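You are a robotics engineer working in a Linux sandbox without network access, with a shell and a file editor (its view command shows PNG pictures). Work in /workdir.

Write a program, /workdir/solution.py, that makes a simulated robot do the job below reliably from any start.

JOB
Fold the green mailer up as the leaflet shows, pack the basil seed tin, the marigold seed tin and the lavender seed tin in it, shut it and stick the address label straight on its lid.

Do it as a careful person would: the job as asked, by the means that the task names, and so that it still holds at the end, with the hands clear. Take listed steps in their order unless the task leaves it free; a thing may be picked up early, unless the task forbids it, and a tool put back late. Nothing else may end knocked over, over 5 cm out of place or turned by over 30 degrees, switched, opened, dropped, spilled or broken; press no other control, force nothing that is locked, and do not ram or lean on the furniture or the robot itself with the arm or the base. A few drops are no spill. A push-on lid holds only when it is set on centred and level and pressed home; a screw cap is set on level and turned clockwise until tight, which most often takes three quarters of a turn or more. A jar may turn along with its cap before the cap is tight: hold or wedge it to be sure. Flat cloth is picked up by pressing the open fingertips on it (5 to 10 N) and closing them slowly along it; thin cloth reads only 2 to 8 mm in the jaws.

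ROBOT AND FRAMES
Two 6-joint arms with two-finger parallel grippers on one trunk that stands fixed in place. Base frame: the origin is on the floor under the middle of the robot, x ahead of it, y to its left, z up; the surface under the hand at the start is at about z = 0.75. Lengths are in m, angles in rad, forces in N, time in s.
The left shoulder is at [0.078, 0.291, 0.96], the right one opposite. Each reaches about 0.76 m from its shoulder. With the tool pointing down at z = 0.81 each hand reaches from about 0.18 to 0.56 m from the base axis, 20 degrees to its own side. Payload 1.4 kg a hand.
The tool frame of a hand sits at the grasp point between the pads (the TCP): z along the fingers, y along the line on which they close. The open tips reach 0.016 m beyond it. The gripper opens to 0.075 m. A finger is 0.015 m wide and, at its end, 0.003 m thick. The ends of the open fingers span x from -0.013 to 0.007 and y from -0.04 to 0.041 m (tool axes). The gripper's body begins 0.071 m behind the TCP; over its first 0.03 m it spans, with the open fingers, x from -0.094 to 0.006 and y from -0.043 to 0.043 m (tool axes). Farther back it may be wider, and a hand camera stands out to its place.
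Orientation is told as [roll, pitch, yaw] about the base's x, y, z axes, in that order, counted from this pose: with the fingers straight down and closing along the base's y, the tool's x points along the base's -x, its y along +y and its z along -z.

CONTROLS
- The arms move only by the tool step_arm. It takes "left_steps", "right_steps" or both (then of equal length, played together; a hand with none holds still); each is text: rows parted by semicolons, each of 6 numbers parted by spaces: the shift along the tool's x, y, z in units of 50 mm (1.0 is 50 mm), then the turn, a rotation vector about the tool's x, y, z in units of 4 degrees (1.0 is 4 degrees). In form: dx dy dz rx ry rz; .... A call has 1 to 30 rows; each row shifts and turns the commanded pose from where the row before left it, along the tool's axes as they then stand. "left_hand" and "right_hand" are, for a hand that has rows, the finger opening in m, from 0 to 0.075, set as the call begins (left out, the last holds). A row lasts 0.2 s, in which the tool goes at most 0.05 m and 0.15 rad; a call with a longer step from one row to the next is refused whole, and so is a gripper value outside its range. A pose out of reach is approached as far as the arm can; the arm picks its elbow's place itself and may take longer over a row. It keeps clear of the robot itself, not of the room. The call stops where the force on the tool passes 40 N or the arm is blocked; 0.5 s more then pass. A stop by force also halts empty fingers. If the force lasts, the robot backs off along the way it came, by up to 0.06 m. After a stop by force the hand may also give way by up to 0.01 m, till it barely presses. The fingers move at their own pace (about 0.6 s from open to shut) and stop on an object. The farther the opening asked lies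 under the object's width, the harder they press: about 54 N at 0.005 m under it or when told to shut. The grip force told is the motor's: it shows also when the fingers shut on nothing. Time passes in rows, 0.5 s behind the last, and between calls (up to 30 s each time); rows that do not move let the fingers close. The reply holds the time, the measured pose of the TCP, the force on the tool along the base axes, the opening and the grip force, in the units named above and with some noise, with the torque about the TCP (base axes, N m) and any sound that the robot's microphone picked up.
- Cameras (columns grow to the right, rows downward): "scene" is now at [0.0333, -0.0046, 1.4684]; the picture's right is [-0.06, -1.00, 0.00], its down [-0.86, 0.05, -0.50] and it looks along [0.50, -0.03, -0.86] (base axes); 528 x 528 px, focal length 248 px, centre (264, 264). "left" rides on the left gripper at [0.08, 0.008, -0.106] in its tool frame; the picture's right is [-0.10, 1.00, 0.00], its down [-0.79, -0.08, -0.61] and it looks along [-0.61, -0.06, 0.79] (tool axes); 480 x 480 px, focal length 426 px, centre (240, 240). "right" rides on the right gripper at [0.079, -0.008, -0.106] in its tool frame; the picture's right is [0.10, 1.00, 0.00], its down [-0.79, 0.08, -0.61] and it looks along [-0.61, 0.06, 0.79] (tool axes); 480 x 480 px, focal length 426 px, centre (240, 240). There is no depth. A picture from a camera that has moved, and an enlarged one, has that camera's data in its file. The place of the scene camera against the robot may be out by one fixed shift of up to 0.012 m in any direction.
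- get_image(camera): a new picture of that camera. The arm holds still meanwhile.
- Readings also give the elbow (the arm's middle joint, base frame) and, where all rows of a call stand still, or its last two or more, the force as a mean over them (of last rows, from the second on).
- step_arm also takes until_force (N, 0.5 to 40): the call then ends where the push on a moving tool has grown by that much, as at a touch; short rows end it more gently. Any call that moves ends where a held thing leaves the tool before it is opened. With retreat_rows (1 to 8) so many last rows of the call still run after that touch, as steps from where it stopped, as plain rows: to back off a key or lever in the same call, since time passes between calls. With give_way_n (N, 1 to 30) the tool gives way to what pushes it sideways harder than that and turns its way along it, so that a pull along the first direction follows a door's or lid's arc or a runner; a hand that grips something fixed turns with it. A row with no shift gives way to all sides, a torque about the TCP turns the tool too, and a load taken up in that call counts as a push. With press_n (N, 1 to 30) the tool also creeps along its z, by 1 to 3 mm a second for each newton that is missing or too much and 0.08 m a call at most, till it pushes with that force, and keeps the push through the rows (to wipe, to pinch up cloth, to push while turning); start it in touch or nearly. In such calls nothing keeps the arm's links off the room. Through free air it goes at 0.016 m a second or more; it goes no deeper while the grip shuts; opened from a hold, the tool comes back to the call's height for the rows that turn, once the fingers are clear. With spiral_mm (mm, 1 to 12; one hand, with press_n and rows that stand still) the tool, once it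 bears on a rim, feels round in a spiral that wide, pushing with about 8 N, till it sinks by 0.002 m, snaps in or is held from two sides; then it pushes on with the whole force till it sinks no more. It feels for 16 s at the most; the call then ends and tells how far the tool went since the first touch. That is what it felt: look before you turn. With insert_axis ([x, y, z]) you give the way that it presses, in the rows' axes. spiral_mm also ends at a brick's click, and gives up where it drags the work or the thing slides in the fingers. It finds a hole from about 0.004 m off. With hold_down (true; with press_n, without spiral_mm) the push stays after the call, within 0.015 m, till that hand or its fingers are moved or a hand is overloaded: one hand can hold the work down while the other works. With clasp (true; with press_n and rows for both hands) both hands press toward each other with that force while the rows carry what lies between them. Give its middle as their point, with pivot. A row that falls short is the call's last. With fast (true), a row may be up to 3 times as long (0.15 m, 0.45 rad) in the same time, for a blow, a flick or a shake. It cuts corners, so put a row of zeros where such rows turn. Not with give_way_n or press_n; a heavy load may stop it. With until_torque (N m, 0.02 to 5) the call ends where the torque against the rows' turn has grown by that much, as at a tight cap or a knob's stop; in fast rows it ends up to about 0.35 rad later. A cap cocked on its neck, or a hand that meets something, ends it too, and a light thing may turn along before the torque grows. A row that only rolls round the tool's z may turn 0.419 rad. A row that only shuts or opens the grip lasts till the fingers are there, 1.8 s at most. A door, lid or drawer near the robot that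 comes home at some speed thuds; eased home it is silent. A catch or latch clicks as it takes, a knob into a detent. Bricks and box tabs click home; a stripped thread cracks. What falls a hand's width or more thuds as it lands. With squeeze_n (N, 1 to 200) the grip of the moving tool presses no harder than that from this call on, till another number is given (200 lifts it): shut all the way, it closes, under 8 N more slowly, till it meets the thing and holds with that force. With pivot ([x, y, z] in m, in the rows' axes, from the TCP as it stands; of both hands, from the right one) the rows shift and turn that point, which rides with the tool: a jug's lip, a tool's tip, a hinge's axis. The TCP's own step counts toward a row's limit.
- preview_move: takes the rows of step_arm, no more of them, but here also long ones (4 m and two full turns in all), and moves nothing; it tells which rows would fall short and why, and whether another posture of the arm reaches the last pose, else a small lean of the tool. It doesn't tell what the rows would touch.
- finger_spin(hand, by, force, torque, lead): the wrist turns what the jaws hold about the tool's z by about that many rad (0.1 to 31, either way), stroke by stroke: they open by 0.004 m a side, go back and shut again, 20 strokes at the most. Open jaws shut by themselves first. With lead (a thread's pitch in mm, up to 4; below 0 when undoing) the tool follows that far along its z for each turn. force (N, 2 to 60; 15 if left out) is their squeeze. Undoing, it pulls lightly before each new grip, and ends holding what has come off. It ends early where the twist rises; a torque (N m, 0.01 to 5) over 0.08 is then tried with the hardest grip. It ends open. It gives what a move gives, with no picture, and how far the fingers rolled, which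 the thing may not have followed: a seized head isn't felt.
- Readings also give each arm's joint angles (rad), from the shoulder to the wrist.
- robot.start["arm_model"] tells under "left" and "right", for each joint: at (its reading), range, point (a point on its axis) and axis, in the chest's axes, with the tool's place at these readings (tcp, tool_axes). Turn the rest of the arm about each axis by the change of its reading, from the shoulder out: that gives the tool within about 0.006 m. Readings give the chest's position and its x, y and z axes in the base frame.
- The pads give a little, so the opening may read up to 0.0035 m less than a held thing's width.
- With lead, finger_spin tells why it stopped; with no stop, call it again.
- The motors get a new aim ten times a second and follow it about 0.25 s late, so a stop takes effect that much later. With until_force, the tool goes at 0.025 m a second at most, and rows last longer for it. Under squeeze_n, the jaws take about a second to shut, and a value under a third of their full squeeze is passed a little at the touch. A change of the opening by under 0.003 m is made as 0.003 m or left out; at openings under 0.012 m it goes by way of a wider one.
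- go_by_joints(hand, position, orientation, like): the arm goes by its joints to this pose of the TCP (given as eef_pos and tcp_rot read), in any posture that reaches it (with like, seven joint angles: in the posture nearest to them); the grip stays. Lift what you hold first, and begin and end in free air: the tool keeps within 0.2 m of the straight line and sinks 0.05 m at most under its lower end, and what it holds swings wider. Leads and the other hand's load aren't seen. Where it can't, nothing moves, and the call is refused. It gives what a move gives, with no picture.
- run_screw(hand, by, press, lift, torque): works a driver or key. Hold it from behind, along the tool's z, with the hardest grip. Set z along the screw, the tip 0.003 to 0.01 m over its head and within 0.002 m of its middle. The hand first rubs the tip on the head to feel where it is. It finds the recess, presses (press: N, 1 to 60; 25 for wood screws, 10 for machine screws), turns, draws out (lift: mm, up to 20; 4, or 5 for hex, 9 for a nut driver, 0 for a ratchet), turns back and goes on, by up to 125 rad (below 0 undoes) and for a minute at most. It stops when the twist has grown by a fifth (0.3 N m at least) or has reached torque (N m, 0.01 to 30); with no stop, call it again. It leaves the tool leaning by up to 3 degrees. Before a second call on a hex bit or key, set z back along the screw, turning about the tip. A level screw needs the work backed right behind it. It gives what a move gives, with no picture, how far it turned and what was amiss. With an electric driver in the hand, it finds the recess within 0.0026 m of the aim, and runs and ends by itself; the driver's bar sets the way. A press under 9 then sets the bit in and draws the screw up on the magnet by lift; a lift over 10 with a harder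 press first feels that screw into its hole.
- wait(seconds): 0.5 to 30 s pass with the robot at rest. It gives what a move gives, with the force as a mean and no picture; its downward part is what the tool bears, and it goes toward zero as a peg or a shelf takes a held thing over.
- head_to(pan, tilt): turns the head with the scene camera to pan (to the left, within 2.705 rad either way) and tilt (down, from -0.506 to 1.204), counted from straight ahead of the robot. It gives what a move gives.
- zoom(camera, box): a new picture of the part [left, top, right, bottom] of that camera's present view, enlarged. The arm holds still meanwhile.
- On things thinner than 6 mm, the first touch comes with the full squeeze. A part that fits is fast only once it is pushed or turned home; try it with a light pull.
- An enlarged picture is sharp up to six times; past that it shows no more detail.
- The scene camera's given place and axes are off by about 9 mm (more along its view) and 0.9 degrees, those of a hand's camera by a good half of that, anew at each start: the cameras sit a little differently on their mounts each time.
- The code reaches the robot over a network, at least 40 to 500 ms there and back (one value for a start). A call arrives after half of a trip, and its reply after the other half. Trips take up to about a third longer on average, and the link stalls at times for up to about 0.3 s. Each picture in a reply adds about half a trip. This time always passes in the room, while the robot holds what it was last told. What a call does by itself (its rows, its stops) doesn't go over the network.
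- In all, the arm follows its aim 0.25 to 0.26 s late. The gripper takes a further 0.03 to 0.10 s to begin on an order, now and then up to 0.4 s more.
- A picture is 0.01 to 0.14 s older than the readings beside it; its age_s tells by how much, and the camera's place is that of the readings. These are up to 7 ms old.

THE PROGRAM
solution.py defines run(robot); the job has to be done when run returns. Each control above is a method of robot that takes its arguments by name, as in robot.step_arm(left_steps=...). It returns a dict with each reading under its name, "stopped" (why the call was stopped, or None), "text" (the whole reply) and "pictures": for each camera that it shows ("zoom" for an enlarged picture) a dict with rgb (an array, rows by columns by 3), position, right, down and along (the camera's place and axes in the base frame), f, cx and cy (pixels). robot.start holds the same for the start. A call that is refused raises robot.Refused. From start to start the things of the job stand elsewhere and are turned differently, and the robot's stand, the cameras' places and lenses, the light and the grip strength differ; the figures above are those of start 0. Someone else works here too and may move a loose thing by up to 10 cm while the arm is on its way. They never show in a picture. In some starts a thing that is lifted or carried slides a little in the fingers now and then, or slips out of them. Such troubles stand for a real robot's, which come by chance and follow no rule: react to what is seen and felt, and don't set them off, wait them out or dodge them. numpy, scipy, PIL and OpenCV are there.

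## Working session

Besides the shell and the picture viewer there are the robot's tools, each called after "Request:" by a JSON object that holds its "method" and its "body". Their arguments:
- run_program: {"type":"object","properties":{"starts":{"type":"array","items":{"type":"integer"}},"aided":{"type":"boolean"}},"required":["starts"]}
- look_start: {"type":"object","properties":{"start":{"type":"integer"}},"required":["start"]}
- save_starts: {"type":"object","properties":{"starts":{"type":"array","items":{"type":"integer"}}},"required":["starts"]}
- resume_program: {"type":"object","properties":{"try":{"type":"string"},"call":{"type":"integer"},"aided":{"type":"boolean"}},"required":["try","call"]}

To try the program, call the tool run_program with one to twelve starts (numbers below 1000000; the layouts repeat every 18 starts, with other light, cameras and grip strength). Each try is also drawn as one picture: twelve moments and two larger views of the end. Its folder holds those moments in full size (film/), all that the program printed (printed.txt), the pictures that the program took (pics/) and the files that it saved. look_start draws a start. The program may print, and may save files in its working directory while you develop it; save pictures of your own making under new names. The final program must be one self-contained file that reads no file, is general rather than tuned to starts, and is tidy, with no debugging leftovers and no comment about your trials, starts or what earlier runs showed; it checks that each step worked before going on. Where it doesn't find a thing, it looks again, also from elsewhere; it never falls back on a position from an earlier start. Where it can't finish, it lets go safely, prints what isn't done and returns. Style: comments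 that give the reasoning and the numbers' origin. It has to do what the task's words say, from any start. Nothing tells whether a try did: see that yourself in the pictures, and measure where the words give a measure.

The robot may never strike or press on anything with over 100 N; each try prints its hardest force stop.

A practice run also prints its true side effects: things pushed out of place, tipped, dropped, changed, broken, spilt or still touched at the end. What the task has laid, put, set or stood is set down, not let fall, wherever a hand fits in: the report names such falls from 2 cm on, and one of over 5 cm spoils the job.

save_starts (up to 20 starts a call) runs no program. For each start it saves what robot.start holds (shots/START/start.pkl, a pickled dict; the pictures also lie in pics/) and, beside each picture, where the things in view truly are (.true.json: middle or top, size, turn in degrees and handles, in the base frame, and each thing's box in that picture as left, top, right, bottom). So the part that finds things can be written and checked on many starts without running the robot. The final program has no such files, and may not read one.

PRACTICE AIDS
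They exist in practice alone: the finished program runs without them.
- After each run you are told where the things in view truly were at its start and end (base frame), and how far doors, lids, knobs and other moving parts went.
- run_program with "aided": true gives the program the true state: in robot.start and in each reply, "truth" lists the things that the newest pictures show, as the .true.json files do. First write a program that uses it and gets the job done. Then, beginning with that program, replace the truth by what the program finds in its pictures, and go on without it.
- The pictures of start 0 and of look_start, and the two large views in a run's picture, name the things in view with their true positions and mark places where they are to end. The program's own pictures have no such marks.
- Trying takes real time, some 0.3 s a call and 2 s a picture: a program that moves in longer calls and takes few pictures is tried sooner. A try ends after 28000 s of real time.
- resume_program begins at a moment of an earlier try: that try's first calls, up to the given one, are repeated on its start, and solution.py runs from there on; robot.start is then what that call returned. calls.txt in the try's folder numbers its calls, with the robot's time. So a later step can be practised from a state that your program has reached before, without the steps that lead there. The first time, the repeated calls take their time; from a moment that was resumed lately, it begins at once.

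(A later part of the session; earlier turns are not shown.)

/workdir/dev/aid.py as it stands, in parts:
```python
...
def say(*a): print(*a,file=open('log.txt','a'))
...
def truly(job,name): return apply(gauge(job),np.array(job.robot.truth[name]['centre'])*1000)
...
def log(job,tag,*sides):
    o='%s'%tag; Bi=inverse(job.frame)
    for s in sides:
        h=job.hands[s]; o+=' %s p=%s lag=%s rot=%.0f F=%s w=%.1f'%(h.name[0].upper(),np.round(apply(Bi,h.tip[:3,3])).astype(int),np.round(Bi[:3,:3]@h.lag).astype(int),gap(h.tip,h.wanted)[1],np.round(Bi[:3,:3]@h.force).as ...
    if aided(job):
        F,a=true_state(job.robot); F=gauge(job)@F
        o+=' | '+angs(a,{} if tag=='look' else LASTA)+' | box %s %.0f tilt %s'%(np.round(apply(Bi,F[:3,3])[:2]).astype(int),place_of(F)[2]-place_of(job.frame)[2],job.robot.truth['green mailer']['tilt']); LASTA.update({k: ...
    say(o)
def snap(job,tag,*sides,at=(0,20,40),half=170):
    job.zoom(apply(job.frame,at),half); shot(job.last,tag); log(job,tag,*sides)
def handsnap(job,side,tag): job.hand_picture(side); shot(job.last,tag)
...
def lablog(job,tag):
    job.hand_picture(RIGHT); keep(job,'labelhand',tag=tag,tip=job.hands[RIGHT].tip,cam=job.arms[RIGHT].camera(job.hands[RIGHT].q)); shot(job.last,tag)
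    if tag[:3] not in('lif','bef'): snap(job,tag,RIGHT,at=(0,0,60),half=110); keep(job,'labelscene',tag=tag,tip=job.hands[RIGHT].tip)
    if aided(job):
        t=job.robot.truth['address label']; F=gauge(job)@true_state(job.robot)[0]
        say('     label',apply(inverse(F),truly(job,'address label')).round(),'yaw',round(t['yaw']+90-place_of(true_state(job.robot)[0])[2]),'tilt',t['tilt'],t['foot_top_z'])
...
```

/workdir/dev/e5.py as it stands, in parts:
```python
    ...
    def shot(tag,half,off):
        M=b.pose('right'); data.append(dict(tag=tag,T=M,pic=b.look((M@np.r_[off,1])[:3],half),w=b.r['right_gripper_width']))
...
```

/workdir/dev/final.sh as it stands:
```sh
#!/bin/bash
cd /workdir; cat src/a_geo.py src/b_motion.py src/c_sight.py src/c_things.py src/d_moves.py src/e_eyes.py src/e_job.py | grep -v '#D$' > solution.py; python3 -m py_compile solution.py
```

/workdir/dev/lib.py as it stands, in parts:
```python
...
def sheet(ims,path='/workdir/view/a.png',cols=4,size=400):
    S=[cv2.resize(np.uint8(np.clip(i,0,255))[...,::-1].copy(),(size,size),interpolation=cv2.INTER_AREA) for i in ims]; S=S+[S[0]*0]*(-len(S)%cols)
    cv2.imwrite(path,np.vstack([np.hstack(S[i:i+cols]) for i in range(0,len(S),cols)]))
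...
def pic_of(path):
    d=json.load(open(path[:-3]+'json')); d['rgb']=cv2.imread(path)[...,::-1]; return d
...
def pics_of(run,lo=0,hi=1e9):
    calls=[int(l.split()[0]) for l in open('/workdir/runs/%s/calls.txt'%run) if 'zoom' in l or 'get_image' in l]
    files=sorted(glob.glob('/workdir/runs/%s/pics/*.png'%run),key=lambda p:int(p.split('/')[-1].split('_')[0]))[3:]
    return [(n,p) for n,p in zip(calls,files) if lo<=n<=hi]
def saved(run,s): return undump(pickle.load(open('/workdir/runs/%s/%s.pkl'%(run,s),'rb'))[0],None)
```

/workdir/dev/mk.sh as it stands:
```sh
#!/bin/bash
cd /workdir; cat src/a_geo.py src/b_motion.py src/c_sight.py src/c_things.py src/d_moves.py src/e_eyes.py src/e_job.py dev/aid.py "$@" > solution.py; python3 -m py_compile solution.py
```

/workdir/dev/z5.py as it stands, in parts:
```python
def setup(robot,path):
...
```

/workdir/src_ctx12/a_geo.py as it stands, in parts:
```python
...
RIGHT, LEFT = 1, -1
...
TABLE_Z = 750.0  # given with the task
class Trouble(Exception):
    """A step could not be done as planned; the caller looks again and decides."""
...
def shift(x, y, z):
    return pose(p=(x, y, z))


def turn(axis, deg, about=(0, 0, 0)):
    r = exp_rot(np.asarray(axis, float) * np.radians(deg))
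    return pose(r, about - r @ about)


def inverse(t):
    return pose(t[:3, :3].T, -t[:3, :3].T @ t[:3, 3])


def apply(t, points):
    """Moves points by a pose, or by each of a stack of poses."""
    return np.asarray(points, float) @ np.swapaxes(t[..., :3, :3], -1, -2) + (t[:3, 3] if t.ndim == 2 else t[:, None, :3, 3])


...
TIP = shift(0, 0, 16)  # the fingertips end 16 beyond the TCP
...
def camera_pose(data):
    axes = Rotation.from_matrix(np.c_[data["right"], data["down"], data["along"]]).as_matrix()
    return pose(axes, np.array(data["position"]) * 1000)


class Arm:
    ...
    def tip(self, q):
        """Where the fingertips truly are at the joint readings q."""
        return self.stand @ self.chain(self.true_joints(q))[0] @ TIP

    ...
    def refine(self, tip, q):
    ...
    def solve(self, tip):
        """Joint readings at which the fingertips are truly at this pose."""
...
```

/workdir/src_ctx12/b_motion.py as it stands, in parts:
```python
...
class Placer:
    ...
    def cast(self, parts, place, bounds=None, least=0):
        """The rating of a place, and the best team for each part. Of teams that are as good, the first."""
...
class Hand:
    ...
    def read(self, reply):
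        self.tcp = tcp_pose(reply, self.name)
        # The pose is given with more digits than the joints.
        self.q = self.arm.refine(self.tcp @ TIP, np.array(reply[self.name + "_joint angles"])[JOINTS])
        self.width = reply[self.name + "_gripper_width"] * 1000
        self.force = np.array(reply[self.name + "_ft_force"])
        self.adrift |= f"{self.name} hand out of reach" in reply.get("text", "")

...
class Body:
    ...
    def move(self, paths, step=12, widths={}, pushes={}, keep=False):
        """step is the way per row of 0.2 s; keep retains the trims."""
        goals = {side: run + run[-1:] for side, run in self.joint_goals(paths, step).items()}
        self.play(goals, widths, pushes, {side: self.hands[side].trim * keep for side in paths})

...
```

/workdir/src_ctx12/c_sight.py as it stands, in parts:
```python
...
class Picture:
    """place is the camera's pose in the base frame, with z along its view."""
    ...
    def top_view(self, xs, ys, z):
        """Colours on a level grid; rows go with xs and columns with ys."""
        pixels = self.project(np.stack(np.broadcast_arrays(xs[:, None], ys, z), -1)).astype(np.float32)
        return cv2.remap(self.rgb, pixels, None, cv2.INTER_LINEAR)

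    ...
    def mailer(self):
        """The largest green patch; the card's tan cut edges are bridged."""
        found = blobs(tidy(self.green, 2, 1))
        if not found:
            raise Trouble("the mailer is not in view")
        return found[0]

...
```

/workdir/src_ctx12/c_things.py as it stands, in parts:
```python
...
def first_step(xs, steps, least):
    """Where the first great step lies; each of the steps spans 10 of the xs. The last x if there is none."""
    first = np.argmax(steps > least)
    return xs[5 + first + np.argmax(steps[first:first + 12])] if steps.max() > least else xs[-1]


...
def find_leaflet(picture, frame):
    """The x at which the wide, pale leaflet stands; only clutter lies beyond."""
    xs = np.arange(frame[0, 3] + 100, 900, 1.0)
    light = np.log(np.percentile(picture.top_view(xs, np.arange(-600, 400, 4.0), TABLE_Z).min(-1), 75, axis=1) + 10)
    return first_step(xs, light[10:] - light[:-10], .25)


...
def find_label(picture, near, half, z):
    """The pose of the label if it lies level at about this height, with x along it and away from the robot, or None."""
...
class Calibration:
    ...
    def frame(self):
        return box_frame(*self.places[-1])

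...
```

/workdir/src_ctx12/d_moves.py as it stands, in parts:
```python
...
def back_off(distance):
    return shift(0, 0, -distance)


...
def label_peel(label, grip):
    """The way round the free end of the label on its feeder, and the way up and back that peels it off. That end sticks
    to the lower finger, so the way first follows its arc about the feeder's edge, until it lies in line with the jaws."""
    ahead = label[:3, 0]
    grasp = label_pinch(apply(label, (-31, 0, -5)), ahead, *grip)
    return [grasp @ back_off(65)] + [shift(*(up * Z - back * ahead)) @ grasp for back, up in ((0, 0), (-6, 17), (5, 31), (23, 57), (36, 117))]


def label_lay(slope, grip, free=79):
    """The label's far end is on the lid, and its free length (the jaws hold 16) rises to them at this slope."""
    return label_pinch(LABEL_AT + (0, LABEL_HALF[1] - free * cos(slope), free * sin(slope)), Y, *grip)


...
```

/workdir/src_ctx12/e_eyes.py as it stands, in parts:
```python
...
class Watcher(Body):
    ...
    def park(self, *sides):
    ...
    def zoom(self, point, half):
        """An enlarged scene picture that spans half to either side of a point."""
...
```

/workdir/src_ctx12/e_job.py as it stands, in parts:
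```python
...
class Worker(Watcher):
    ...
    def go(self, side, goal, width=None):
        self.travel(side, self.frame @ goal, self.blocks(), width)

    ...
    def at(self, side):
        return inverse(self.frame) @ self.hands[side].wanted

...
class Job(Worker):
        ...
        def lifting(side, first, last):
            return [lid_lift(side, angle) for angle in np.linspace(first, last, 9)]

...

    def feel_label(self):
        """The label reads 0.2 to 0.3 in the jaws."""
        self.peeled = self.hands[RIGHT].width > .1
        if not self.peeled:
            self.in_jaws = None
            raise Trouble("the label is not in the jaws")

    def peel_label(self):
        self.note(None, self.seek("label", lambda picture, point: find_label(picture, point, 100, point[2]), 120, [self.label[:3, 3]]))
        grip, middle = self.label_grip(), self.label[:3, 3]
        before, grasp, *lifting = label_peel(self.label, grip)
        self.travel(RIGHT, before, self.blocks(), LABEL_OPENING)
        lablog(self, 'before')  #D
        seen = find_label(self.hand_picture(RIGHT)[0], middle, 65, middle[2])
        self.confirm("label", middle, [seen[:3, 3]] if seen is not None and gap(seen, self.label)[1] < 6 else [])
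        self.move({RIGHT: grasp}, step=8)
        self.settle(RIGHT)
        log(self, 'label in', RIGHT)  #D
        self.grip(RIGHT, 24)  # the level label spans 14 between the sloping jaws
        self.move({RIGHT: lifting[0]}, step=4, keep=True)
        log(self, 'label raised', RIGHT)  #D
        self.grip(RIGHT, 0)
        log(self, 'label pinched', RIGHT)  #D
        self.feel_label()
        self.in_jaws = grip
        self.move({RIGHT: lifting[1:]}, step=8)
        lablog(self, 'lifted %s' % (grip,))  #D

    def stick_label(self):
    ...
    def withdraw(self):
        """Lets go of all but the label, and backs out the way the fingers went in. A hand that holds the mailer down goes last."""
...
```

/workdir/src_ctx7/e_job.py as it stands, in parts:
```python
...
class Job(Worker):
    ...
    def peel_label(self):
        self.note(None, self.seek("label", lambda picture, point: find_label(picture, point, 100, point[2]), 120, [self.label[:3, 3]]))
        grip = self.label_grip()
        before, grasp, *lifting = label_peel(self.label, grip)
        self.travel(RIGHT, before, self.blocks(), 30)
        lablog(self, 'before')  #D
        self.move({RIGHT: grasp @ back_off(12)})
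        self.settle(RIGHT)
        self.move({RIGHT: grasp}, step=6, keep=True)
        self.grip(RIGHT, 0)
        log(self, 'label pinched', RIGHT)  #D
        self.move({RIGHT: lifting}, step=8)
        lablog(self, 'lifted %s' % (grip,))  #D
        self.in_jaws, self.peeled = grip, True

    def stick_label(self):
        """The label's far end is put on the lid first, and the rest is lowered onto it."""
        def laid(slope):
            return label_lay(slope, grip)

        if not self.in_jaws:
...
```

Request:
{"method": "run_program", "body": {"starts": [2012], "aided": true}}

```text
start 2012: the program ran to its end; ended at 30 s after 21 calls; force stops 0; side effects: sp label is still touched; picture: runs/108_start2012/film.png
truly, at the start (base frame, m): green mailer middle [0.353, -0.132, 0.751], turned -80.0 degrees; basil seed tin middle [0.35, 0.236, 0.782], turned -88.0 degrees; green mailer inside top [0.357, -0.131, 0.752], turned -80.0 degrees; marigold seed tin middle [0.352, 0.16, 0.782], turned -88.0 degrees; lavender seed tin middle [0.425, 0.238, 0.782], turned -88.0 degrees; address label middle [0.424, -0.47, 0.825], turned -90.0 degrees; green mailer front wall middle [0.276, -0.146, 0.751], turned to 0.0 degrees (shut 90.0, open 0.0); green mailer left front ear middle [0.258, -0.041, 0.751], turned to -0.0 degrees (shut 90.0, open 0.0); green mailer right front ear middle [0.296, -0.251, 0.751], turned to -0.0 degrees (shut 90.0, open 0.0); green mailer left outer wall middle [0.333, -0.023, 0.751], turned to -0.0 degrees (shut 90.0, open 0.0); green mailer right outer wall middle [0.373, -0.241, 0.751], turned to -0.0 degrees (shut 90.0, open 0.0); green mailer back wall middle [0.43, -0.118, 0.751], turned to -0.0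 degrees (shut 90.0, open 0.0); green mailer left wall top middle [0.328, 0.004, 0.751], turned to 0.0 degrees (shut 90.0, open 0.0); green mailer right wall top middle [0.378, -0.268, 0.751], turned to 0.0 degrees (shut 90.0, open 0.0); green mailer left back ear middle [0.409, -0.013, 0.751], turned to 0.0 degrees (shut 90.0, open 0.0); green mailer right back ear middle [0.448, -0.223, 0.751], turned to 0.0 degrees (shut 90.0, open 0.0)
truly, at the end (base frame, m): green mailer middle [0.353, -0.132, 0.751], turned -80.0 degrees; basil seed tin middle [0.35, 0.236, 0.782], turned -88.0 degrees; green mailer inside top [0.357, -0.131, 0.752], turned -80.0 degrees; marigold seed tin middle [0.352, 0.16, 0.782], turned -88.0 degrees; lavender seed tin middle [0.425, 0.238, 0.782], turned -88.0 degrees; address label middle [0.225, -0.469, 0.94], turned -43.0 degrees; label feeder middle [0.46, -0.47, 0.787], turned -90.0 degrees; green mailer right front ear middle [0.296, -0.251, 0.751], turned to -0.0 degrees (shut 90.0, open 0.0); green mailer right inner wall middle [0.383, -0.294, 0.751], turned to 0.0 degrees (shut 90.0, open 0.0); green mailer right wall top middle [0.378, -0.268, 0.751], turned to 0.0 degrees (shut 90.0, open 0.0); green mailer right outer wall middle [0.373, -0.241, 0.751], turned to -0.0 degrees (shut 90.0, open 0.0); seed tin tray middle [0.389, 0.199, 0.765], turned -88.0 degrees; green mailer front wall middle [0.276, -0.146, 0.751], turned to 0.0 degrees (shut 90.0, open 0.0); green mailer right back ear middle [0.448, -0.223, 0.751], turned to 0.0 degrees (shut 90.0, open 0.0); tomato seed tin middle [0.428, 0.163, 0.782], turned -88.0 degrees; label roll middle [0.575, 0.35, 0.772], turned 180.0 degrees
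truly, parts that move: green mailer front wall turns from 90 (shut) to 0 (open) degrees: 0 at the start, 0 to 0 on the way, 0 at the end; green mailer left front ear turns from 90 (shut) to 0 (open) degrees: -0 at the start, -0 to -0 on the way, -0 at the end; green mailer right front ear turns from 90 (shut) to 0 (open) degrees: -0 at the start, -0 to -0 on the way, -0 at the end; green mailer left outer wall turns from 90 (shut) to 0 (open) degrees: -0 at the start, -0 to -0 on the way, -0 at the end; green mailer right outer wall turns from 90 (shut) to 0 (open) degrees: -0 at the start, -0 to -0 on the way, -0 at the end; green mailer back wall turns from 90 (shut) to 0 (open) degrees: -0 at the start, -0 to -0 on the way, -0 at the end; green mailer left wall top turns from 90 (shut) to 0 (open) degrees: 0 at the start, 0 to 0 on the way, 0 at the end; green mailer right wall top turns from 90 (shut) to 0 (open) degrees: 0 at the start, 0 to 0 on the way, 0 at the end
```

```bash
cd /workdir && d=$(ls -d runs/1*_start2012 | tail -1); echo $d; grep -v '^   \[m' $d/log.txt | tail -n +5 | cut -c1-170; cp $d/m0.jpg view/c.jpg
```

```text
runs/108_start2012
way 1.00 (40, 1, 0)
confirm label [array([-1., -1.,  0.])]
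label in R p=[ 389 -238   70] lag=[0 0 0] rot=0 F=[-2  0  0] w=48.0 |  | box [  66 -133] -15 tilt 0
label raised R p=[ 391 -234   86] lag=[1 2 1] rot=1 F=[-1 -2 -1] w=24.0 |  | box [  66 -133] -15 tilt 0
label pinched R p=[ 390 -234   86] lag=[1 2 1] rot=1 F=[ 0 -1  0] w=0.3 |  | box [  66 -133] -15 tilt 0
TROUBLE forced [0.3]
after tip [-200.7    7.6  143.2] lag [ 0.8 -1.7  0.9] rot 0.3 F [-0. -1. -1.] w 12.3 label [-199.    -2.7  115. ] 89 free 75.8
```

View /workdir/view/c.jpg

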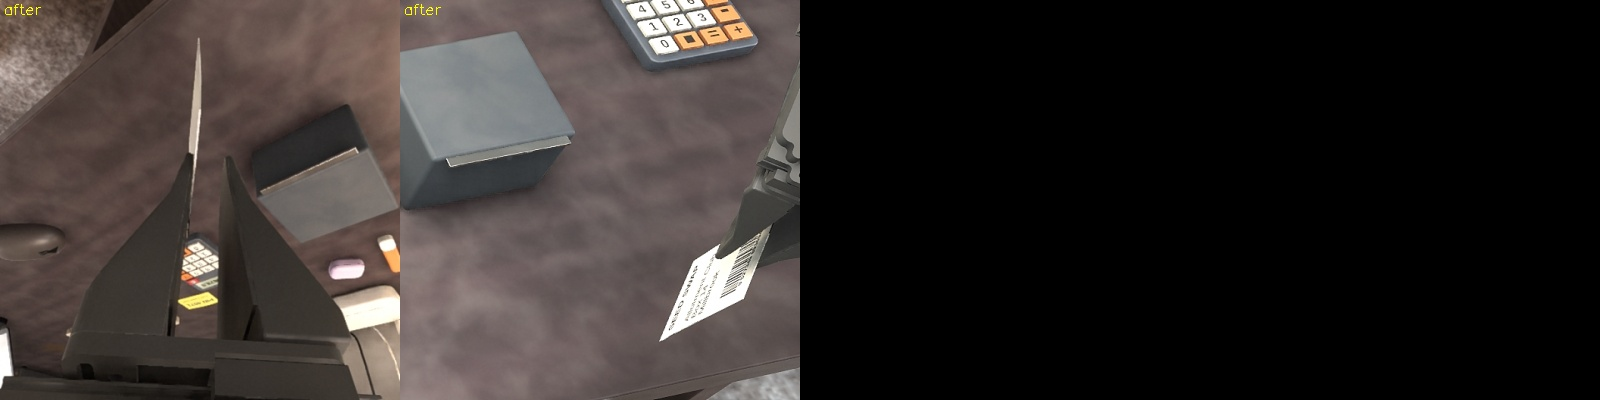

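View /workdir/view/b.png

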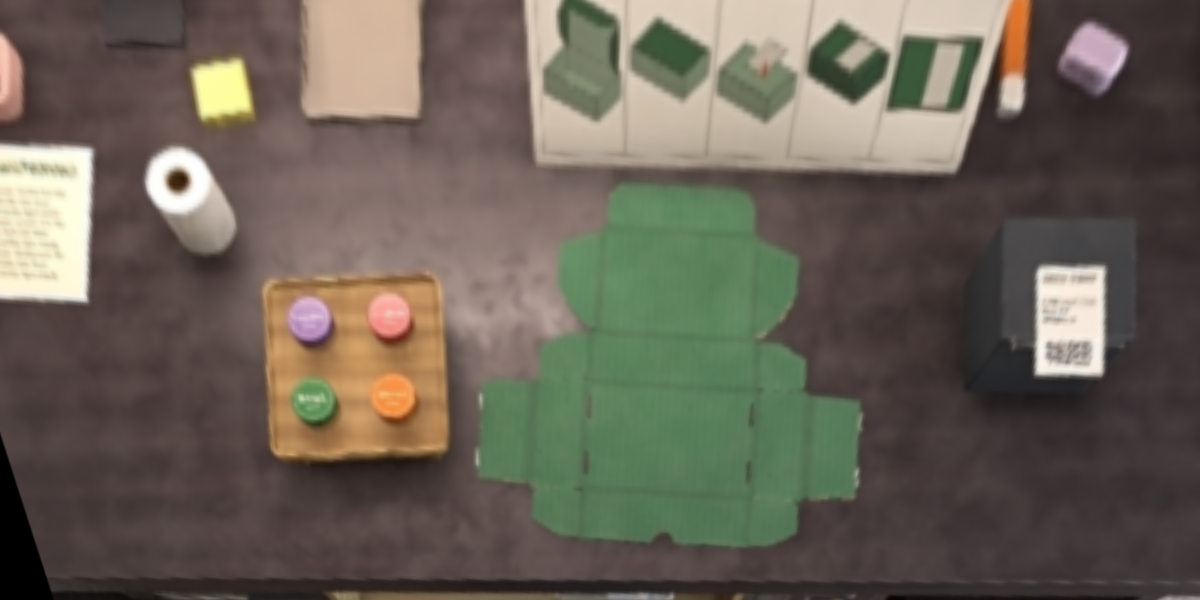

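```bash
cd /workdir && head -30 src/a_geo.py | grep import; cat > /tmp/p.py <<'E'
exec(open('/workdir/dev/lib.py').read())
from scipy.ndimage import percentile_filter
j=saved('re_105_start2012','cal'); j.arms={sd:h.arm for sd,h in j.hands.items()}; arm=j.arms[RIGHT]
before=label_peel(j.label,(40,1,0))[0]; ims=[]
for p in [dict(pics_of('105_start2012'))[1120],dict(pics_of('107_start2012'))[10],dict(pics_of('108_start2012'))[10]]:
    d=pic_of(p); q=arm.refine(camera_pose(d)@inverse(arm.lens)@TIP,arm.solve(before)); ims.append(d['rgb'])
    print(p[-14:],np.round((q-arm.solve(before))*1000),arm.tip(q)[:3,3]-before[:3,3],d.get('age_s'))
sheet(ims,cols=3,size=480)
for d in sorted(glob.glob('/workdir/runs/09[012]_*')+glob.glob('/workdir/runs/08[89]_*')+glob.glob('/workdir/runs/10[2-5]_*')):
    F=sorted(glob.glob(d+'/pics/0*zoom.png'))
    if not F: continue
    data=pic_of(F[0]); P=Picture(data,camera_pose(data))
    try: G=P.cast(np.argwhere(P.mailer())[:,::-1],TABLE_Z)
    except Trouble: continue
    fr=shift(G[:,0].mean()-45,0,0)
    xs=np.arange(fr[0,3]+100,900,2.0)
    light=np.log(P.top_view(xs,np.arange(-600,400,8.0),TABLE_Z).min(-1)+10)
    steps=percentile_filter(light[10:]-light[:-10],25,size=(1,45),mode='constant').max(1)
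    new=first_step(xs,steps,.2); k=int((new-xs[0])/2)-5
    print(d[14:],'far %.0f old %.0f new %.0f'%(G[:,0].max(),find_leaflet(P,fr),new),'peak %.2f before %.2f'%(steps[min(k,len(steps)-1)],steps[:max(1,k-12)].max()))
E
time python3 /tmp/p.py; tr '\n' ';' < runs/108_start2012/calls.txt; grep -n "go_by" runs/105_start2012/calls.txt
```

```text
import re
from collections import Counter
from contextlib import suppress
import cv2
import numpy as np
from scipy.ndimage import map_coordinates
from scipy.optimize import least_squares
from scipy.spatial.distance import cdist
from scipy.spatial.transform import Rotation
1188_right.png [  7.   4.  14. -15.  10.   5.] [-0.9  3.1 -4.6] 0.04
/012_right.png [14.  1.  3.  1. 16.  9.] [ 0.8  3.1 -2.9] 0.04
/012_right.png [15.  5.  6. -8. 15.  8.] [ 1.   3.3 -3.8] 0.036
089_start197 far 736 old 779 new 782 peak 0.70 before 0.07
089_start204 far 705 old 730 new 732 peak 0.67 before 0.06
089_start207 far 537 old 573 new 578 peak 0.59 before 0.07
089_start212 far 610 old 626 new 625 peak 0.59 before 0.04
090_start130 far 582 old 622 new 626 peak 0.56 before 0.07
090_start140 far 632 old 654 new 649 peak 0.66 before 0.05
090_start173 far 639 old 648 new 651 peak 0.69 before 0.03
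090_start207 far 537 old 573 new 578 peak 0.60 before 0.06
091_start1001 far 609 old 619 new 624 peak 0.66 before 0.02
091_start1008 far 658 old 692 new 696 peak 0.61 before 0.05
091_start1012 far 576 old 620 new 622 peak 0.60 before 0.07
091_start1017 far 555 old 591 new 595 peak 0.73 before 0.06
092_start1003 far 612 old 635 new 639 peak 0.72 before 0.03
092_start1005 far 581 old 637 new 641 peak 0.68 before 0.09
092_start1007 far 746 old 784 new 786 peak 0.67 before 0.08
092_start1010 far 651 old 694 new 698 peak 0.73 before 0.03
102_start1009 far 653 old 687 new 690 peak 0.64 before 0.03
102_start1011 far 698 old 717 new 712 peak 0.61 before 0.10
102_start1013 far 652 old 685 new 689 peak 0.65 before 0.07
102_start1016 far 736 old 796 new 798 peak 0.64 before 0.02
103_start1014 far 687 old 709 new 712 peak 0.62 before 0.04
103_start1015 far 719 old 746 new 742 peak 0.62 before 0.08
103_start1018 far 637 old 686 new 689 peak 0.56 before 0.04
103_start1025 far 737 old 779 new 775 peak 0.67 before 0.09
104_start1002 far 677 old 720 new 724 peak 0.78 before 0.08
104_start1004 far 604 old 627 new 620 peak 0.46 before 0.03
104_start1006 far 730 old 772 new 774 peak 0.70 before 0.04
104_start2027 far 621 old 632 new 636 peak 0.68 before 0.03
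105_start2001 far 700 old 717 new 721 peak 0.63 before 0.09
105_start2008 far 632 old 677 new 681 peak 0.50 before 0.06
105_start2012 far 620 old 637 new 642 peak 0.70 before 0.05
105_start2015 far 752 old 793 new 795 peak 0.67 before 0.08
1 2.6 s step_arm;2 3.4 s go_by_joints;3 5.5 s step_arm;4 6.3 s go_by_joints;5 6.3 s zoom;6 8.2 s step_arm;7 8.3 s get_image;8 10.1 s step_arm;9 13.7 s step_arm;10 13.7 s get_image;11 16.4 s step_arm;12 17.3 s step_arm;13 18.9 s step_arm;14 20.7 s step_arm;15 22.1 s step_arm;16 23.4 s step_arm;17 25.4 s step_arm;18 27.0 s step_arm;19 30.0 s step_arm;20 30.1 s get_image;21 30.2 s zoom;2:2 4.3 s go_by_joints
4:4 7.4 s go_by_joints
177:177 360.8 s go_by_joints
179:179 366.2 s go_by_joints
204:204 417.7 s go_by_joints
217:217 438.2 s go_by_joints
219:219 444.0 s go_by_joints
559:559 1166.0 s go_by_joints
587:587 1215.0 s go_by_joints
701:701 1389.6 s go_by_joints
703:703 1397.1 s go_by_joints
820:820 1616.1 s go_by_joints
849:849 1656.4 s go_by_joints
real	0m3.145s
user	0m2.859s
sys	0m0.385s
```

View /workdir/view/a.png

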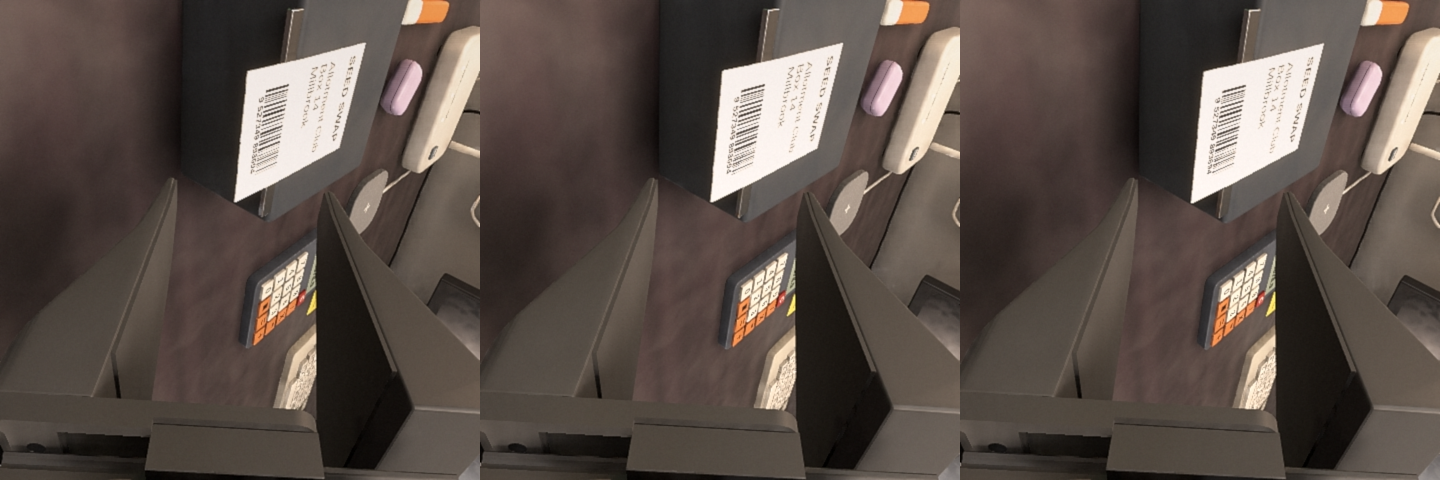

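```bash
cd /workdir && cat > /tmp/p.py <<'E'
exec(open('/workdir/dev/lib.py').read())
ims=[]; D=dict(pics_of('105_start2012'))
for p in [D[1184],D[1193],dict(pics_of('108_start2012'))[21]]:
    d=pic_of(p); P=Picture(d,camera_pose(d))
    ims.append(P.top_view(np.arange(310,130,-.4),np.arange(-370,-550,-.4),940))
sheet(ims,cols=3,size=450)
E
python3 /tmp/p.py; grep -n "def __init__" -A12 src/e_job.py | head -30; grep -n "peeled\|in_jaws" src/*.py
```

```text
193:    def __init__(self, robot):
194-        super().__init__(robot)
195-        self.tries, self.moves, self.wing_bends = Counter(), 0, {}
196-        self.engaged, self.failed = set(), set()  # keys of roles
197-        self.in_jaws, self.laid, self.rubbed = None, False, False  # of the label; in_jaws is the grip on it
198-
199-    def fold_front(self):
200-        workers = [edge.role(side, (edge.lift(-9, 0), 40), (front_arc(edge, 90), 40), (front_arc(edge, 150), 40))
201-                   for edge in FRONT_EDGES for side in (LEFT, RIGHT) if side * edge.point[0] > 0]
202-        holders = [role for side in (RIGHT, LEFT) for role in holds(side, [(side * 60, 20, 2)], 16, {"front": 150})]
203-        (worker, holder), = self.place_for(teams(workers, holders))
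204-        side, edge, angle = worker.side, worker.how, self.angles["front"]
205-        say('   ', NAME[side], edge.point, edge.upright.round(2), edge.slope, 'holder', holder.tip[:3, 2].round(2), holder.tip[:3, 0].round(2))  #D
src/e_eyes.py:16:        self.calibration, self.packed, self.peeled, self.on_lid, self.sighted = None, set(), False, None, {}
src/e_eyes.py:157:        self.note(find_tray(picture), None if self.peeled else find_label(picture, self.label[:3, 3], 170, TABLE_Z + FEEDER_TOP))
src/e_job.py:197:        self.in_jaws, self.laid, self.rubbed = None, False, False  # of the label; in_jaws is the grip on it
src/e_job.py:672:        grip = self.in_jaws or self.label_grip()
src/e_job.py:679:        self.peeled = self.hands[RIGHT].width > .1
src/e_job.py:680:        if not self.peeled:
src/e_job.py:681:            self.in_jaws = None
src/e_job.py:701:        self.in_jaws = grip
src/e_job.py:710:        if not self.in_jaws:
src/e_job.py:714:        grip = self.in_jaws
src/e_job.py:722:        self.in_jaws, self.laid = None, True
src/e_job.py:780:            widths = {} if side == RIGHT and self.in_jaws else {side: min(hand.width + 12, 75)}
src/e_job.py:815:        if self.in_jaws:
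src/e_job.py:816:            lifting = label_peel(self.label, self.in_jaws)[2:]
src/e_job.py:819:            self.in_jaws = None
```

View /workdir/view/a.png

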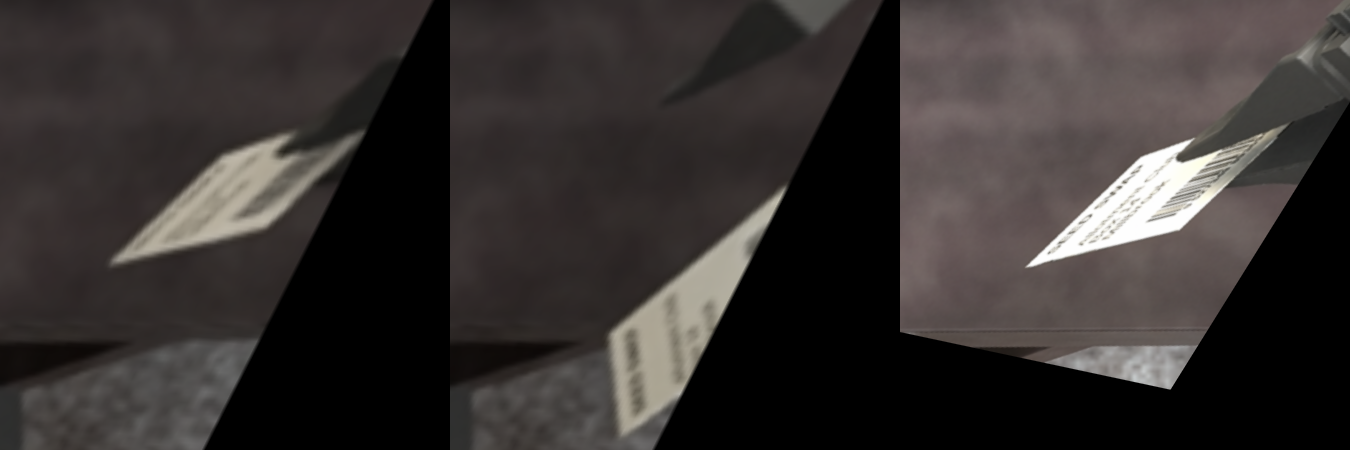

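```bash
cd /workdir && python3 - <<'E'
def sub(f,a,b):
    s=open(f).read(); assert s.count(a)==1,(f,a,s.count(a)); open(f,'w').write(s.replace(a,b))
sub('src/a_geo.py','import map_coordinates','import map_coordinates, percentile_filter')
sub('src/c_things.py','''    """The x at which the wide, pale leaflet stands; only clutter lies beyond."""
    xs = np.arange(frame[0, 3] + 100, 900, 1.0)
    light = np.log(np.percentile(picture.top_view(xs, np.arange(-600, 400, 4.0), TABLE_Z).min(-1), 75, axis=1) + 10)
    return first_step(xs, light[10:] - light[:-10], .25)
''','''    """The x at which the pale leaflet stands; only clutter lies beyond. It is over 400 wide, so along most of
    a stretch of 360 its foot is a step of 0.45 or more. Glare and smaller things make 0.1 at most."""
    xs = np.arange(frame[0, 3] + 100, 900, 1.0)
    light = np.log(picture.top_view(xs, np.arange(-600, 400, 8.0), TABLE_Z).min(-1) + 10)
    wide = percentile_filter(light[20:] - light[:-20], 25, (1, 45), mode="constant").max(1) > .2
    return first_step(xs[5:], wide * (light[15:-5] - light[5:-15]).mean(1), .1)
''')
f='src/e_job.py'
sub(f,'''    def feel_label(self):
        """The label reads 0.2 to 0.3 in the jaws."""
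        self.peeled = self.hands[RIGHT].width > .1
        if not self.peeled:
            self.in_jaws = None
            raise Trouble("the label is not in the jaws")
''','''    def took_label(self):
        """The label mostly reads 0.2 to 0.3 in the jaws. A lower reading proves nothing, so then the feeder is looked at."""
        if self.hands[RIGHT].width > .15:
            return True
        self.park(RIGHT)
        middle = self.label[:3, 3]
        return find_label(self.zoom(middle, 120), middle, 100, middle[2]) is None
''')
sub(f,'''        self.feel_label()
        self.in_jaws = grip
        self.move({RIGHT: lifting[1:]}, step=8)
        lablog(self, 'lifted %s' % (grip,))  #D
''','''        self.in_jaws, self.peeled = grip, True
        self.move({RIGHT: lifting[1:]}, step=8)
        lablog(self, 'lifted %s' % (grip,))  #D
        if not self.took_label():
            self.in_jaws, self.peeled = None, False
            raise Trouble("the label has stayed on its feeder")
''')
sub(f,'''        self.feel_label()
        grip = self.in_jaws
''','''        grip = self.in_jaws
''')
sub(f,'''        self.feel_label()
        self.in_jaws, self.laid''','''        self.in_jaws, self.laid''')
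E
cat > /tmp/p.py <<'E'
exec(open('/workdir/dev/lib.py').read())
def old(picture, frame):
    xs = np.arange(frame[0, 3] + 100, 900, 1.0)
    light = np.log(np.percentile(picture.top_view(xs, np.arange(-600, 400, 4.0), TABLE_Z).min(-1), 75, axis=1) + 10)
    return first_step(xs, light[10:] - light[:-10], .25)
o=[]
for d in sorted(glob.glob('/workdir/runs/09[012]_*')+glob.glob('/workdir/runs/08[89]_*')+glob.glob('/workdir/runs/10[2-5]_*')):
    F=sorted(glob.glob(d+'/pics/0*zoom.png'))
    if not F: continue
    data=pic_of(F[0]); P=Picture(data,camera_pose(data)); G=P.cast(np.argwhere(P.mailer())[:,::-1],TABLE_Z); fr=shift(G[:,0].mean()-55,0,0)
    r=[int(find_leaflet(P,fr)-old(P,shift(10,0,0)@fr))]
    for a in (-2,2):
        P.place=turn(Z,a)@camera_pose(data); r.append(int(find_leaflet(P,fr)-old(P,shift(10,0,0)@fr)))
    o.append(r)
print(o)
j=saved('re_105_start2001','cal'); print(find_leaflet(Picture(pic_of('/workdir/runs/105_start2001/pics/146_zoom.png'),j.calibration.scene),j.frame))
E
python3 /tmp/p.py
cat > dev/z8.py <<'E'
def run(robot):
    global lablog,label_peel
    j=setup(robot,'re_105_start2012/cal'); lablog=lambda *a:None
    took=j.took_label
    def blind():
        j.hands[RIGHT].width=0; return took()
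    j.took_label=blind
    label_peel=lambda l,g:[_peel(l,g)[0]]+[p@back_off(30) for p in _peel(l,g)[1:]]
    try: j.peel_label(); say('WRONGLY TAKEN')
    except Trouble as t: say('TROUBLE',t); j.withdraw()
    label_peel=_peel
    j.peel_label(); shot(j.last,'check')
    j.go(RIGHT,shift(0,0,50)@label_lay(47,j.in_jaws)); handsnap(j,RIGHT,'above'); snap(j,'above',RIGHT,at=(0,0,100),half=130)
    say('label in hand',apply(inverse(j.hands[RIGHT].tip),truly(j,'address label')).round(1),j.robot.truth['address label']['yaw'],j.robot.truth['address label']['tilt'])
E
dev/mk.sh dev/z5.py dev/z8.py
```

```text
[[-3, -3, 0], [-2, -4, -1], [-1, -10, -5], [-2, 4, 0], [-2, -280, 0], [-3, -6, -3], [-1, -2, 0], [-1, -10, -5], [0, 0, 1], [-1, -12, -1], [-3, -6, -1], [0, -1, -2], [-2, -4, -3], [-2, -1, -4], [0, -5, -2], [0, 0, -1], [-1, -2, -2], [-8, -11, -1], [-2, -5, -2], [0, 0, 6], [-1, -6, -1], [-6, -13, 0], [0, 1, 2], [-4, 0, -2], [1, -2, 3], [-7, 0, -2], [-2, -5, -1], [0, -1, -1], [-3, 141, 0], [1, 0, 1], [-1, -4, -1], [1, -6, -1]]
730.5696653037821
```

Request:
{"method": "run_program", "body": {"starts": [2012], "aided": true}}

```text
start 2012: the program crashed; ended at 10 s after 8 calls; force stops 0; side effects: none; picture: runs/109_start2012/film.png
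truly, at the start (base frame, m): green mailer middle [0.353, -0.132, 0.751], turned -80.0 degrees; basil seed tin middle [0.35, 0.236, 0.782], turned -88.0 degrees; green mailer inside top [0.357, -0.131, 0.752], turned -80.0 degrees; marigold seed tin middle [0.352, 0.16, 0.782], turned -88.0 degrees; lavender seed tin middle [0.425, 0.238, 0.782], turned -88.0 degrees; address label middle [0.424, -0.47, 0.825], turned -90.0 degrees; green mailer front wall middle [0.276, -0.146, 0.751], turned to 0.0 degrees (shut 90.0, open 0.0); green mailer left front ear middle [0.258, -0.041, 0.751], turned to -0.0 degrees (shut 90.0, open 0.0); green mailer right front ear middle [0.296, -0.251, 0.751], turned to -0.0 degrees (shut 90.0, open 0.0); green mailer left outer wall middle [0.333, -0.023, 0.751], turned to -0.0 degrees (shut 90.0, open 0.0); green mailer right outer wall middle [0.373, -0.241, 0.751], turned to -0.0 degrees (shut 90.0, open 0.0); green mailer back wall middle [0.43, -0.118, 0.751], turned to -0.0 degrees (shut 90.0, open 0.0); green mailer left wall top middle [0.328, 0.004, 0.751], turned to 0.0 degrees (shut 90.0, open 0.0); green mailer right wall top middle [0.378, -0.268, 0.751], turned to 0.0 degrees (shut 90.0, open 0.0); green mailer left back ear middle [0.409, -0.013, 0.751], turned to 0.0 degrees (shut 90.0, open 0.0); green mailer right back ear middle [0.448, -0.223, 0.751], turned to 0.0 degrees (shut 90.0, open 0.0)
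truly, at the end (base frame, m): green mailer middle [0.353, -0.132, 0.751], turned -80.0 degrees; basil seed tin middle [0.35, 0.236, 0.782], turned -88.0 degrees; green mailer inside top [0.357, -0.131, 0.752], turned -80.0 degrees; marigold seed tin middle [0.352, 0.16, 0.782], turned -88.0 degrees; lavender seed tin middle [0.425, 0.238, 0.782], turned -88.0 degrees; address label middle [0.424, -0.47, 0.825], turned -90.0 degrees; label feeder middle [0.46, -0.47, 0.787], turned -90.0 degrees; green mailer right front ear middle [0.296, -0.251, 0.751], turned to -0.0 degrees (shut 90.0, open 0.0); green mailer right inner wall middle [0.383, -0.294, 0.751], turned to 0.0 degrees (shut 90.0, open 0.0); green mailer right wall top middle [0.378, -0.268, 0.751], turned to 0.0 degrees (shut 90.0, open 0.0); green mailer right outer wall middle [0.373, -0.241, 0.751], turned to -0.0 degrees (shut 90.0, open 0.0); seed tin tray middle [0.389, 0.199, 0.765], turned -88.0 degrees; green mailer front wall middle [0.276, -0.146, 0.751], turned to 0.0 degrees (shut 90.0, open 0.0); green mailer right back ear middle [0.448, -0.223, 0.751], turned to 0.0 degrees (shut 90.0, open 0.0); tomato seed tin middle [0.428, 0.163, 0.782], turned -88.0 degrees; label roll middle [0.575, 0.35, 0.772], turned 180.0 degrees
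truly, parts that move: green mailer front wall turns from 90 (shut) to 0 (open) degrees: 0 at the start, 0 to 0 on the way, 0 at the end; green mailer left front ear turns from 90 (shut) to 0 (open) degrees: -0 at the start, -0 to -0 on the way, -0 at the end; green mailer right front ear turns from 90 (shut) to 0 (open) degrees: -0 at the start, -0 to -0 on the way, -0 at the end; green mailer left outer wall turns from 90 (shut) to 0 (open) degrees: -0 at the start, -0 to -0 on the way, -0 at the end; green mailer right outer wall turns from 90 (shut) to 0 (open) degrees: -0 at the start, -0 to -0 on the way, -0 at the end; green mailer back wall turns from 90 (shut) to 0 (open) degrees: -0 at the start, -0 to -0 on the way, -0 at the end; green mailer left wall top turns from 90 (shut) to 0 (open) degrees: 0 at the start, 0 to 0 on the way, 0 at the end; green mailer right wall top turns from 90 (shut) to 0 (open) degrees: 0 at the start, 0 to 0 on the way, 0 at the end
Traceback (most recent call last):
  File "solution.py", line 2761, in run
    try: j.peel_label(); say('WRONGLY TAKEN')
         ~~~~~~~~~~~~^^
  File "solution.py", line 2467, in peel_label
    grip, middle = self.label_grip(), self.label[:3, 3]
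                   ~~~~~~~~~~~~~~~^^
  File "solution.py", line 2449, in label_grip
    return self.best_way(RIGHT, {grip: label_peel(self.label, grip) for grip in LABEL_GRIPS}, LABEL_OPENING, "feeder")
                                       ~~~~~~~~~~^^^^^^^^^^^^^^^^^^
  File "solution.py", line 2760, in <lambda>
    label_peel=lambda l,g:[_peel(l,g)[0]]+[p@back_off(30) for p in _peel(l,g)[1:]]
                           ^^^^^
NameError: name '_peel' is not defined
```

```bash
cd /workdir && d=$(ls -d runs/1*_start2012 | tail -1); echo $d; grep -v '^   \[m' $d/log.txt | tail -n +5 | cut -c1-130; cp $d/m0.jpg view/c.jpg; dev/final.sh; python3 dev/lint.py; diff solution.py dev/final_v4.txt | head -80
```

```text
runs/109_start2012
unused globals set()
unused methods set()
unused attrs set()
2539 lines, longest 156
13c13
< from scipy.ndimage import map_coordinates, percentile_filter
---
> from scipy.ndimage import map_coordinates
1171,1172c1171
<     """The x at which the pale leaflet stands; only clutter lies beyond. It is over 400 wide, so along most of
<     a stretch of 360 its foot is a step of 0.45 or more. Glare and smaller things make 0.1 at most."""
---
>     """The x at which the wide, pale leaflet stands; only clutter lies beyond."""
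1174,1176c1173,1174
<     light = np.log(picture.top_view(xs, np.arange(-600, 400, 8.0), TABLE_Z).min(-1) + 10)
<     wide = percentile_filter(light[20:] - light[:-20], 25, (1, 45), mode="constant").max(1) > .2
<     return first_step(xs[5:], wide * (light[15:-5] - light[5:-15]).mean(1), .1)
---
>     light = np.log(np.percentile(picture.top_view(xs, np.arange(-600, 400, 4.0), TABLE_Z).min(-1), 75, axis=1) + 10)
>     return first_step(xs, light[10:] - light[:-10], .25)
2393,2399c2391,2396
<     def took_label(self):
<         """The label mostly reads 0.2 to 0.3 in the jaws. A lower reading proves nothing, so then the feeder is looked at."""
<         if self.hands[RIGHT].width > .15:
<             return True
<         self.park(RIGHT)
<         middle = self.label[:3, 3]
<         return find_label(self.zoom(middle, 120), middle, 100, middle[2]) is None
---
>     def feel_label(self):
>         """The label reads 0.2 to 0.3 in the jaws."""
>         self.peeled = self.hands[RIGHT].width > .1
>         if not self.peeled:
>             self.in_jaws = None
>             raise Trouble("the label is not in the jaws")
2413c2410,2411
<         self.in_jaws, self.peeled = grip, True
---
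>         self.feel_label()
>         self.in_jaws = grip
2415,2417d2412
<         if not self.took_label():
<             self.in_jaws, self.peeled = None, False
<             raise Trouble("the label has stayed on its feeder")
2426a2422
>         self.feel_label()
2431a2428
>         self.feel_label()cp: cannot stat 'runs/109_start2012/m0.jpg': No such file or directory
```

View /workdir/view/c.jpg

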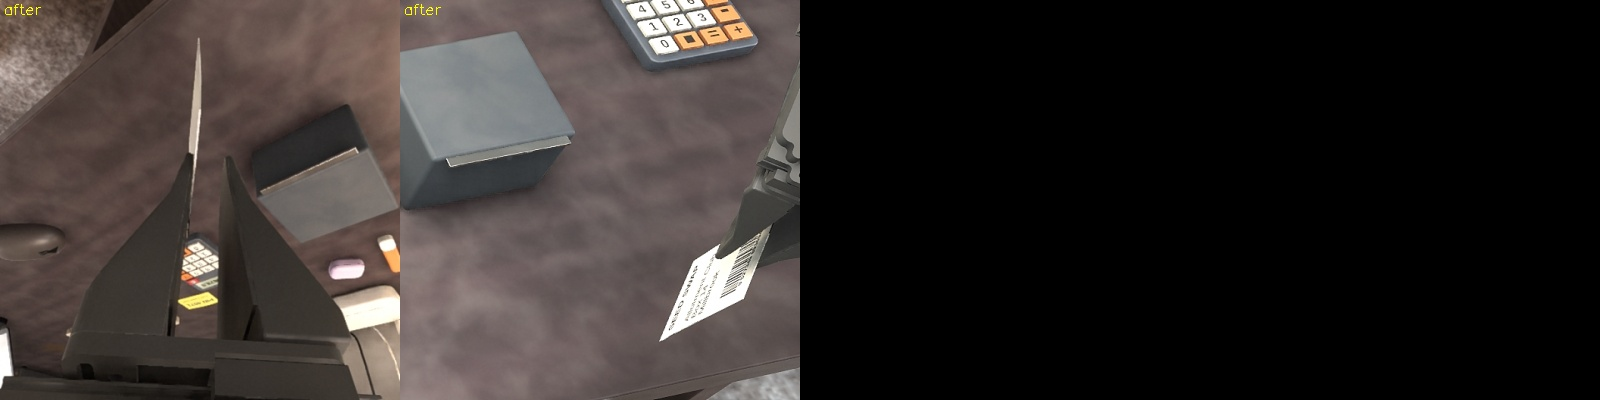

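```bash
cd /workdir && sed -i '1i _peel=label_peel' dev/z8.py && dev/mk.sh dev/z5.py dev/z8.py; sed -i 's/r=\[int(find_leaflet(P,fr)-old(P,shift(10,0,0)@fr))\]/r=[]; n0=find_leaflet(P,fr)/; s/-old(P,shift(10,0,0)@fr)/-n0/; s/(-2,2)/(-3,-2,2,3)/' /tmp/p.py; (python3 /tmp/p.py > /tmp/o.txt 2>&1 &)
```

```text
(no output)
```

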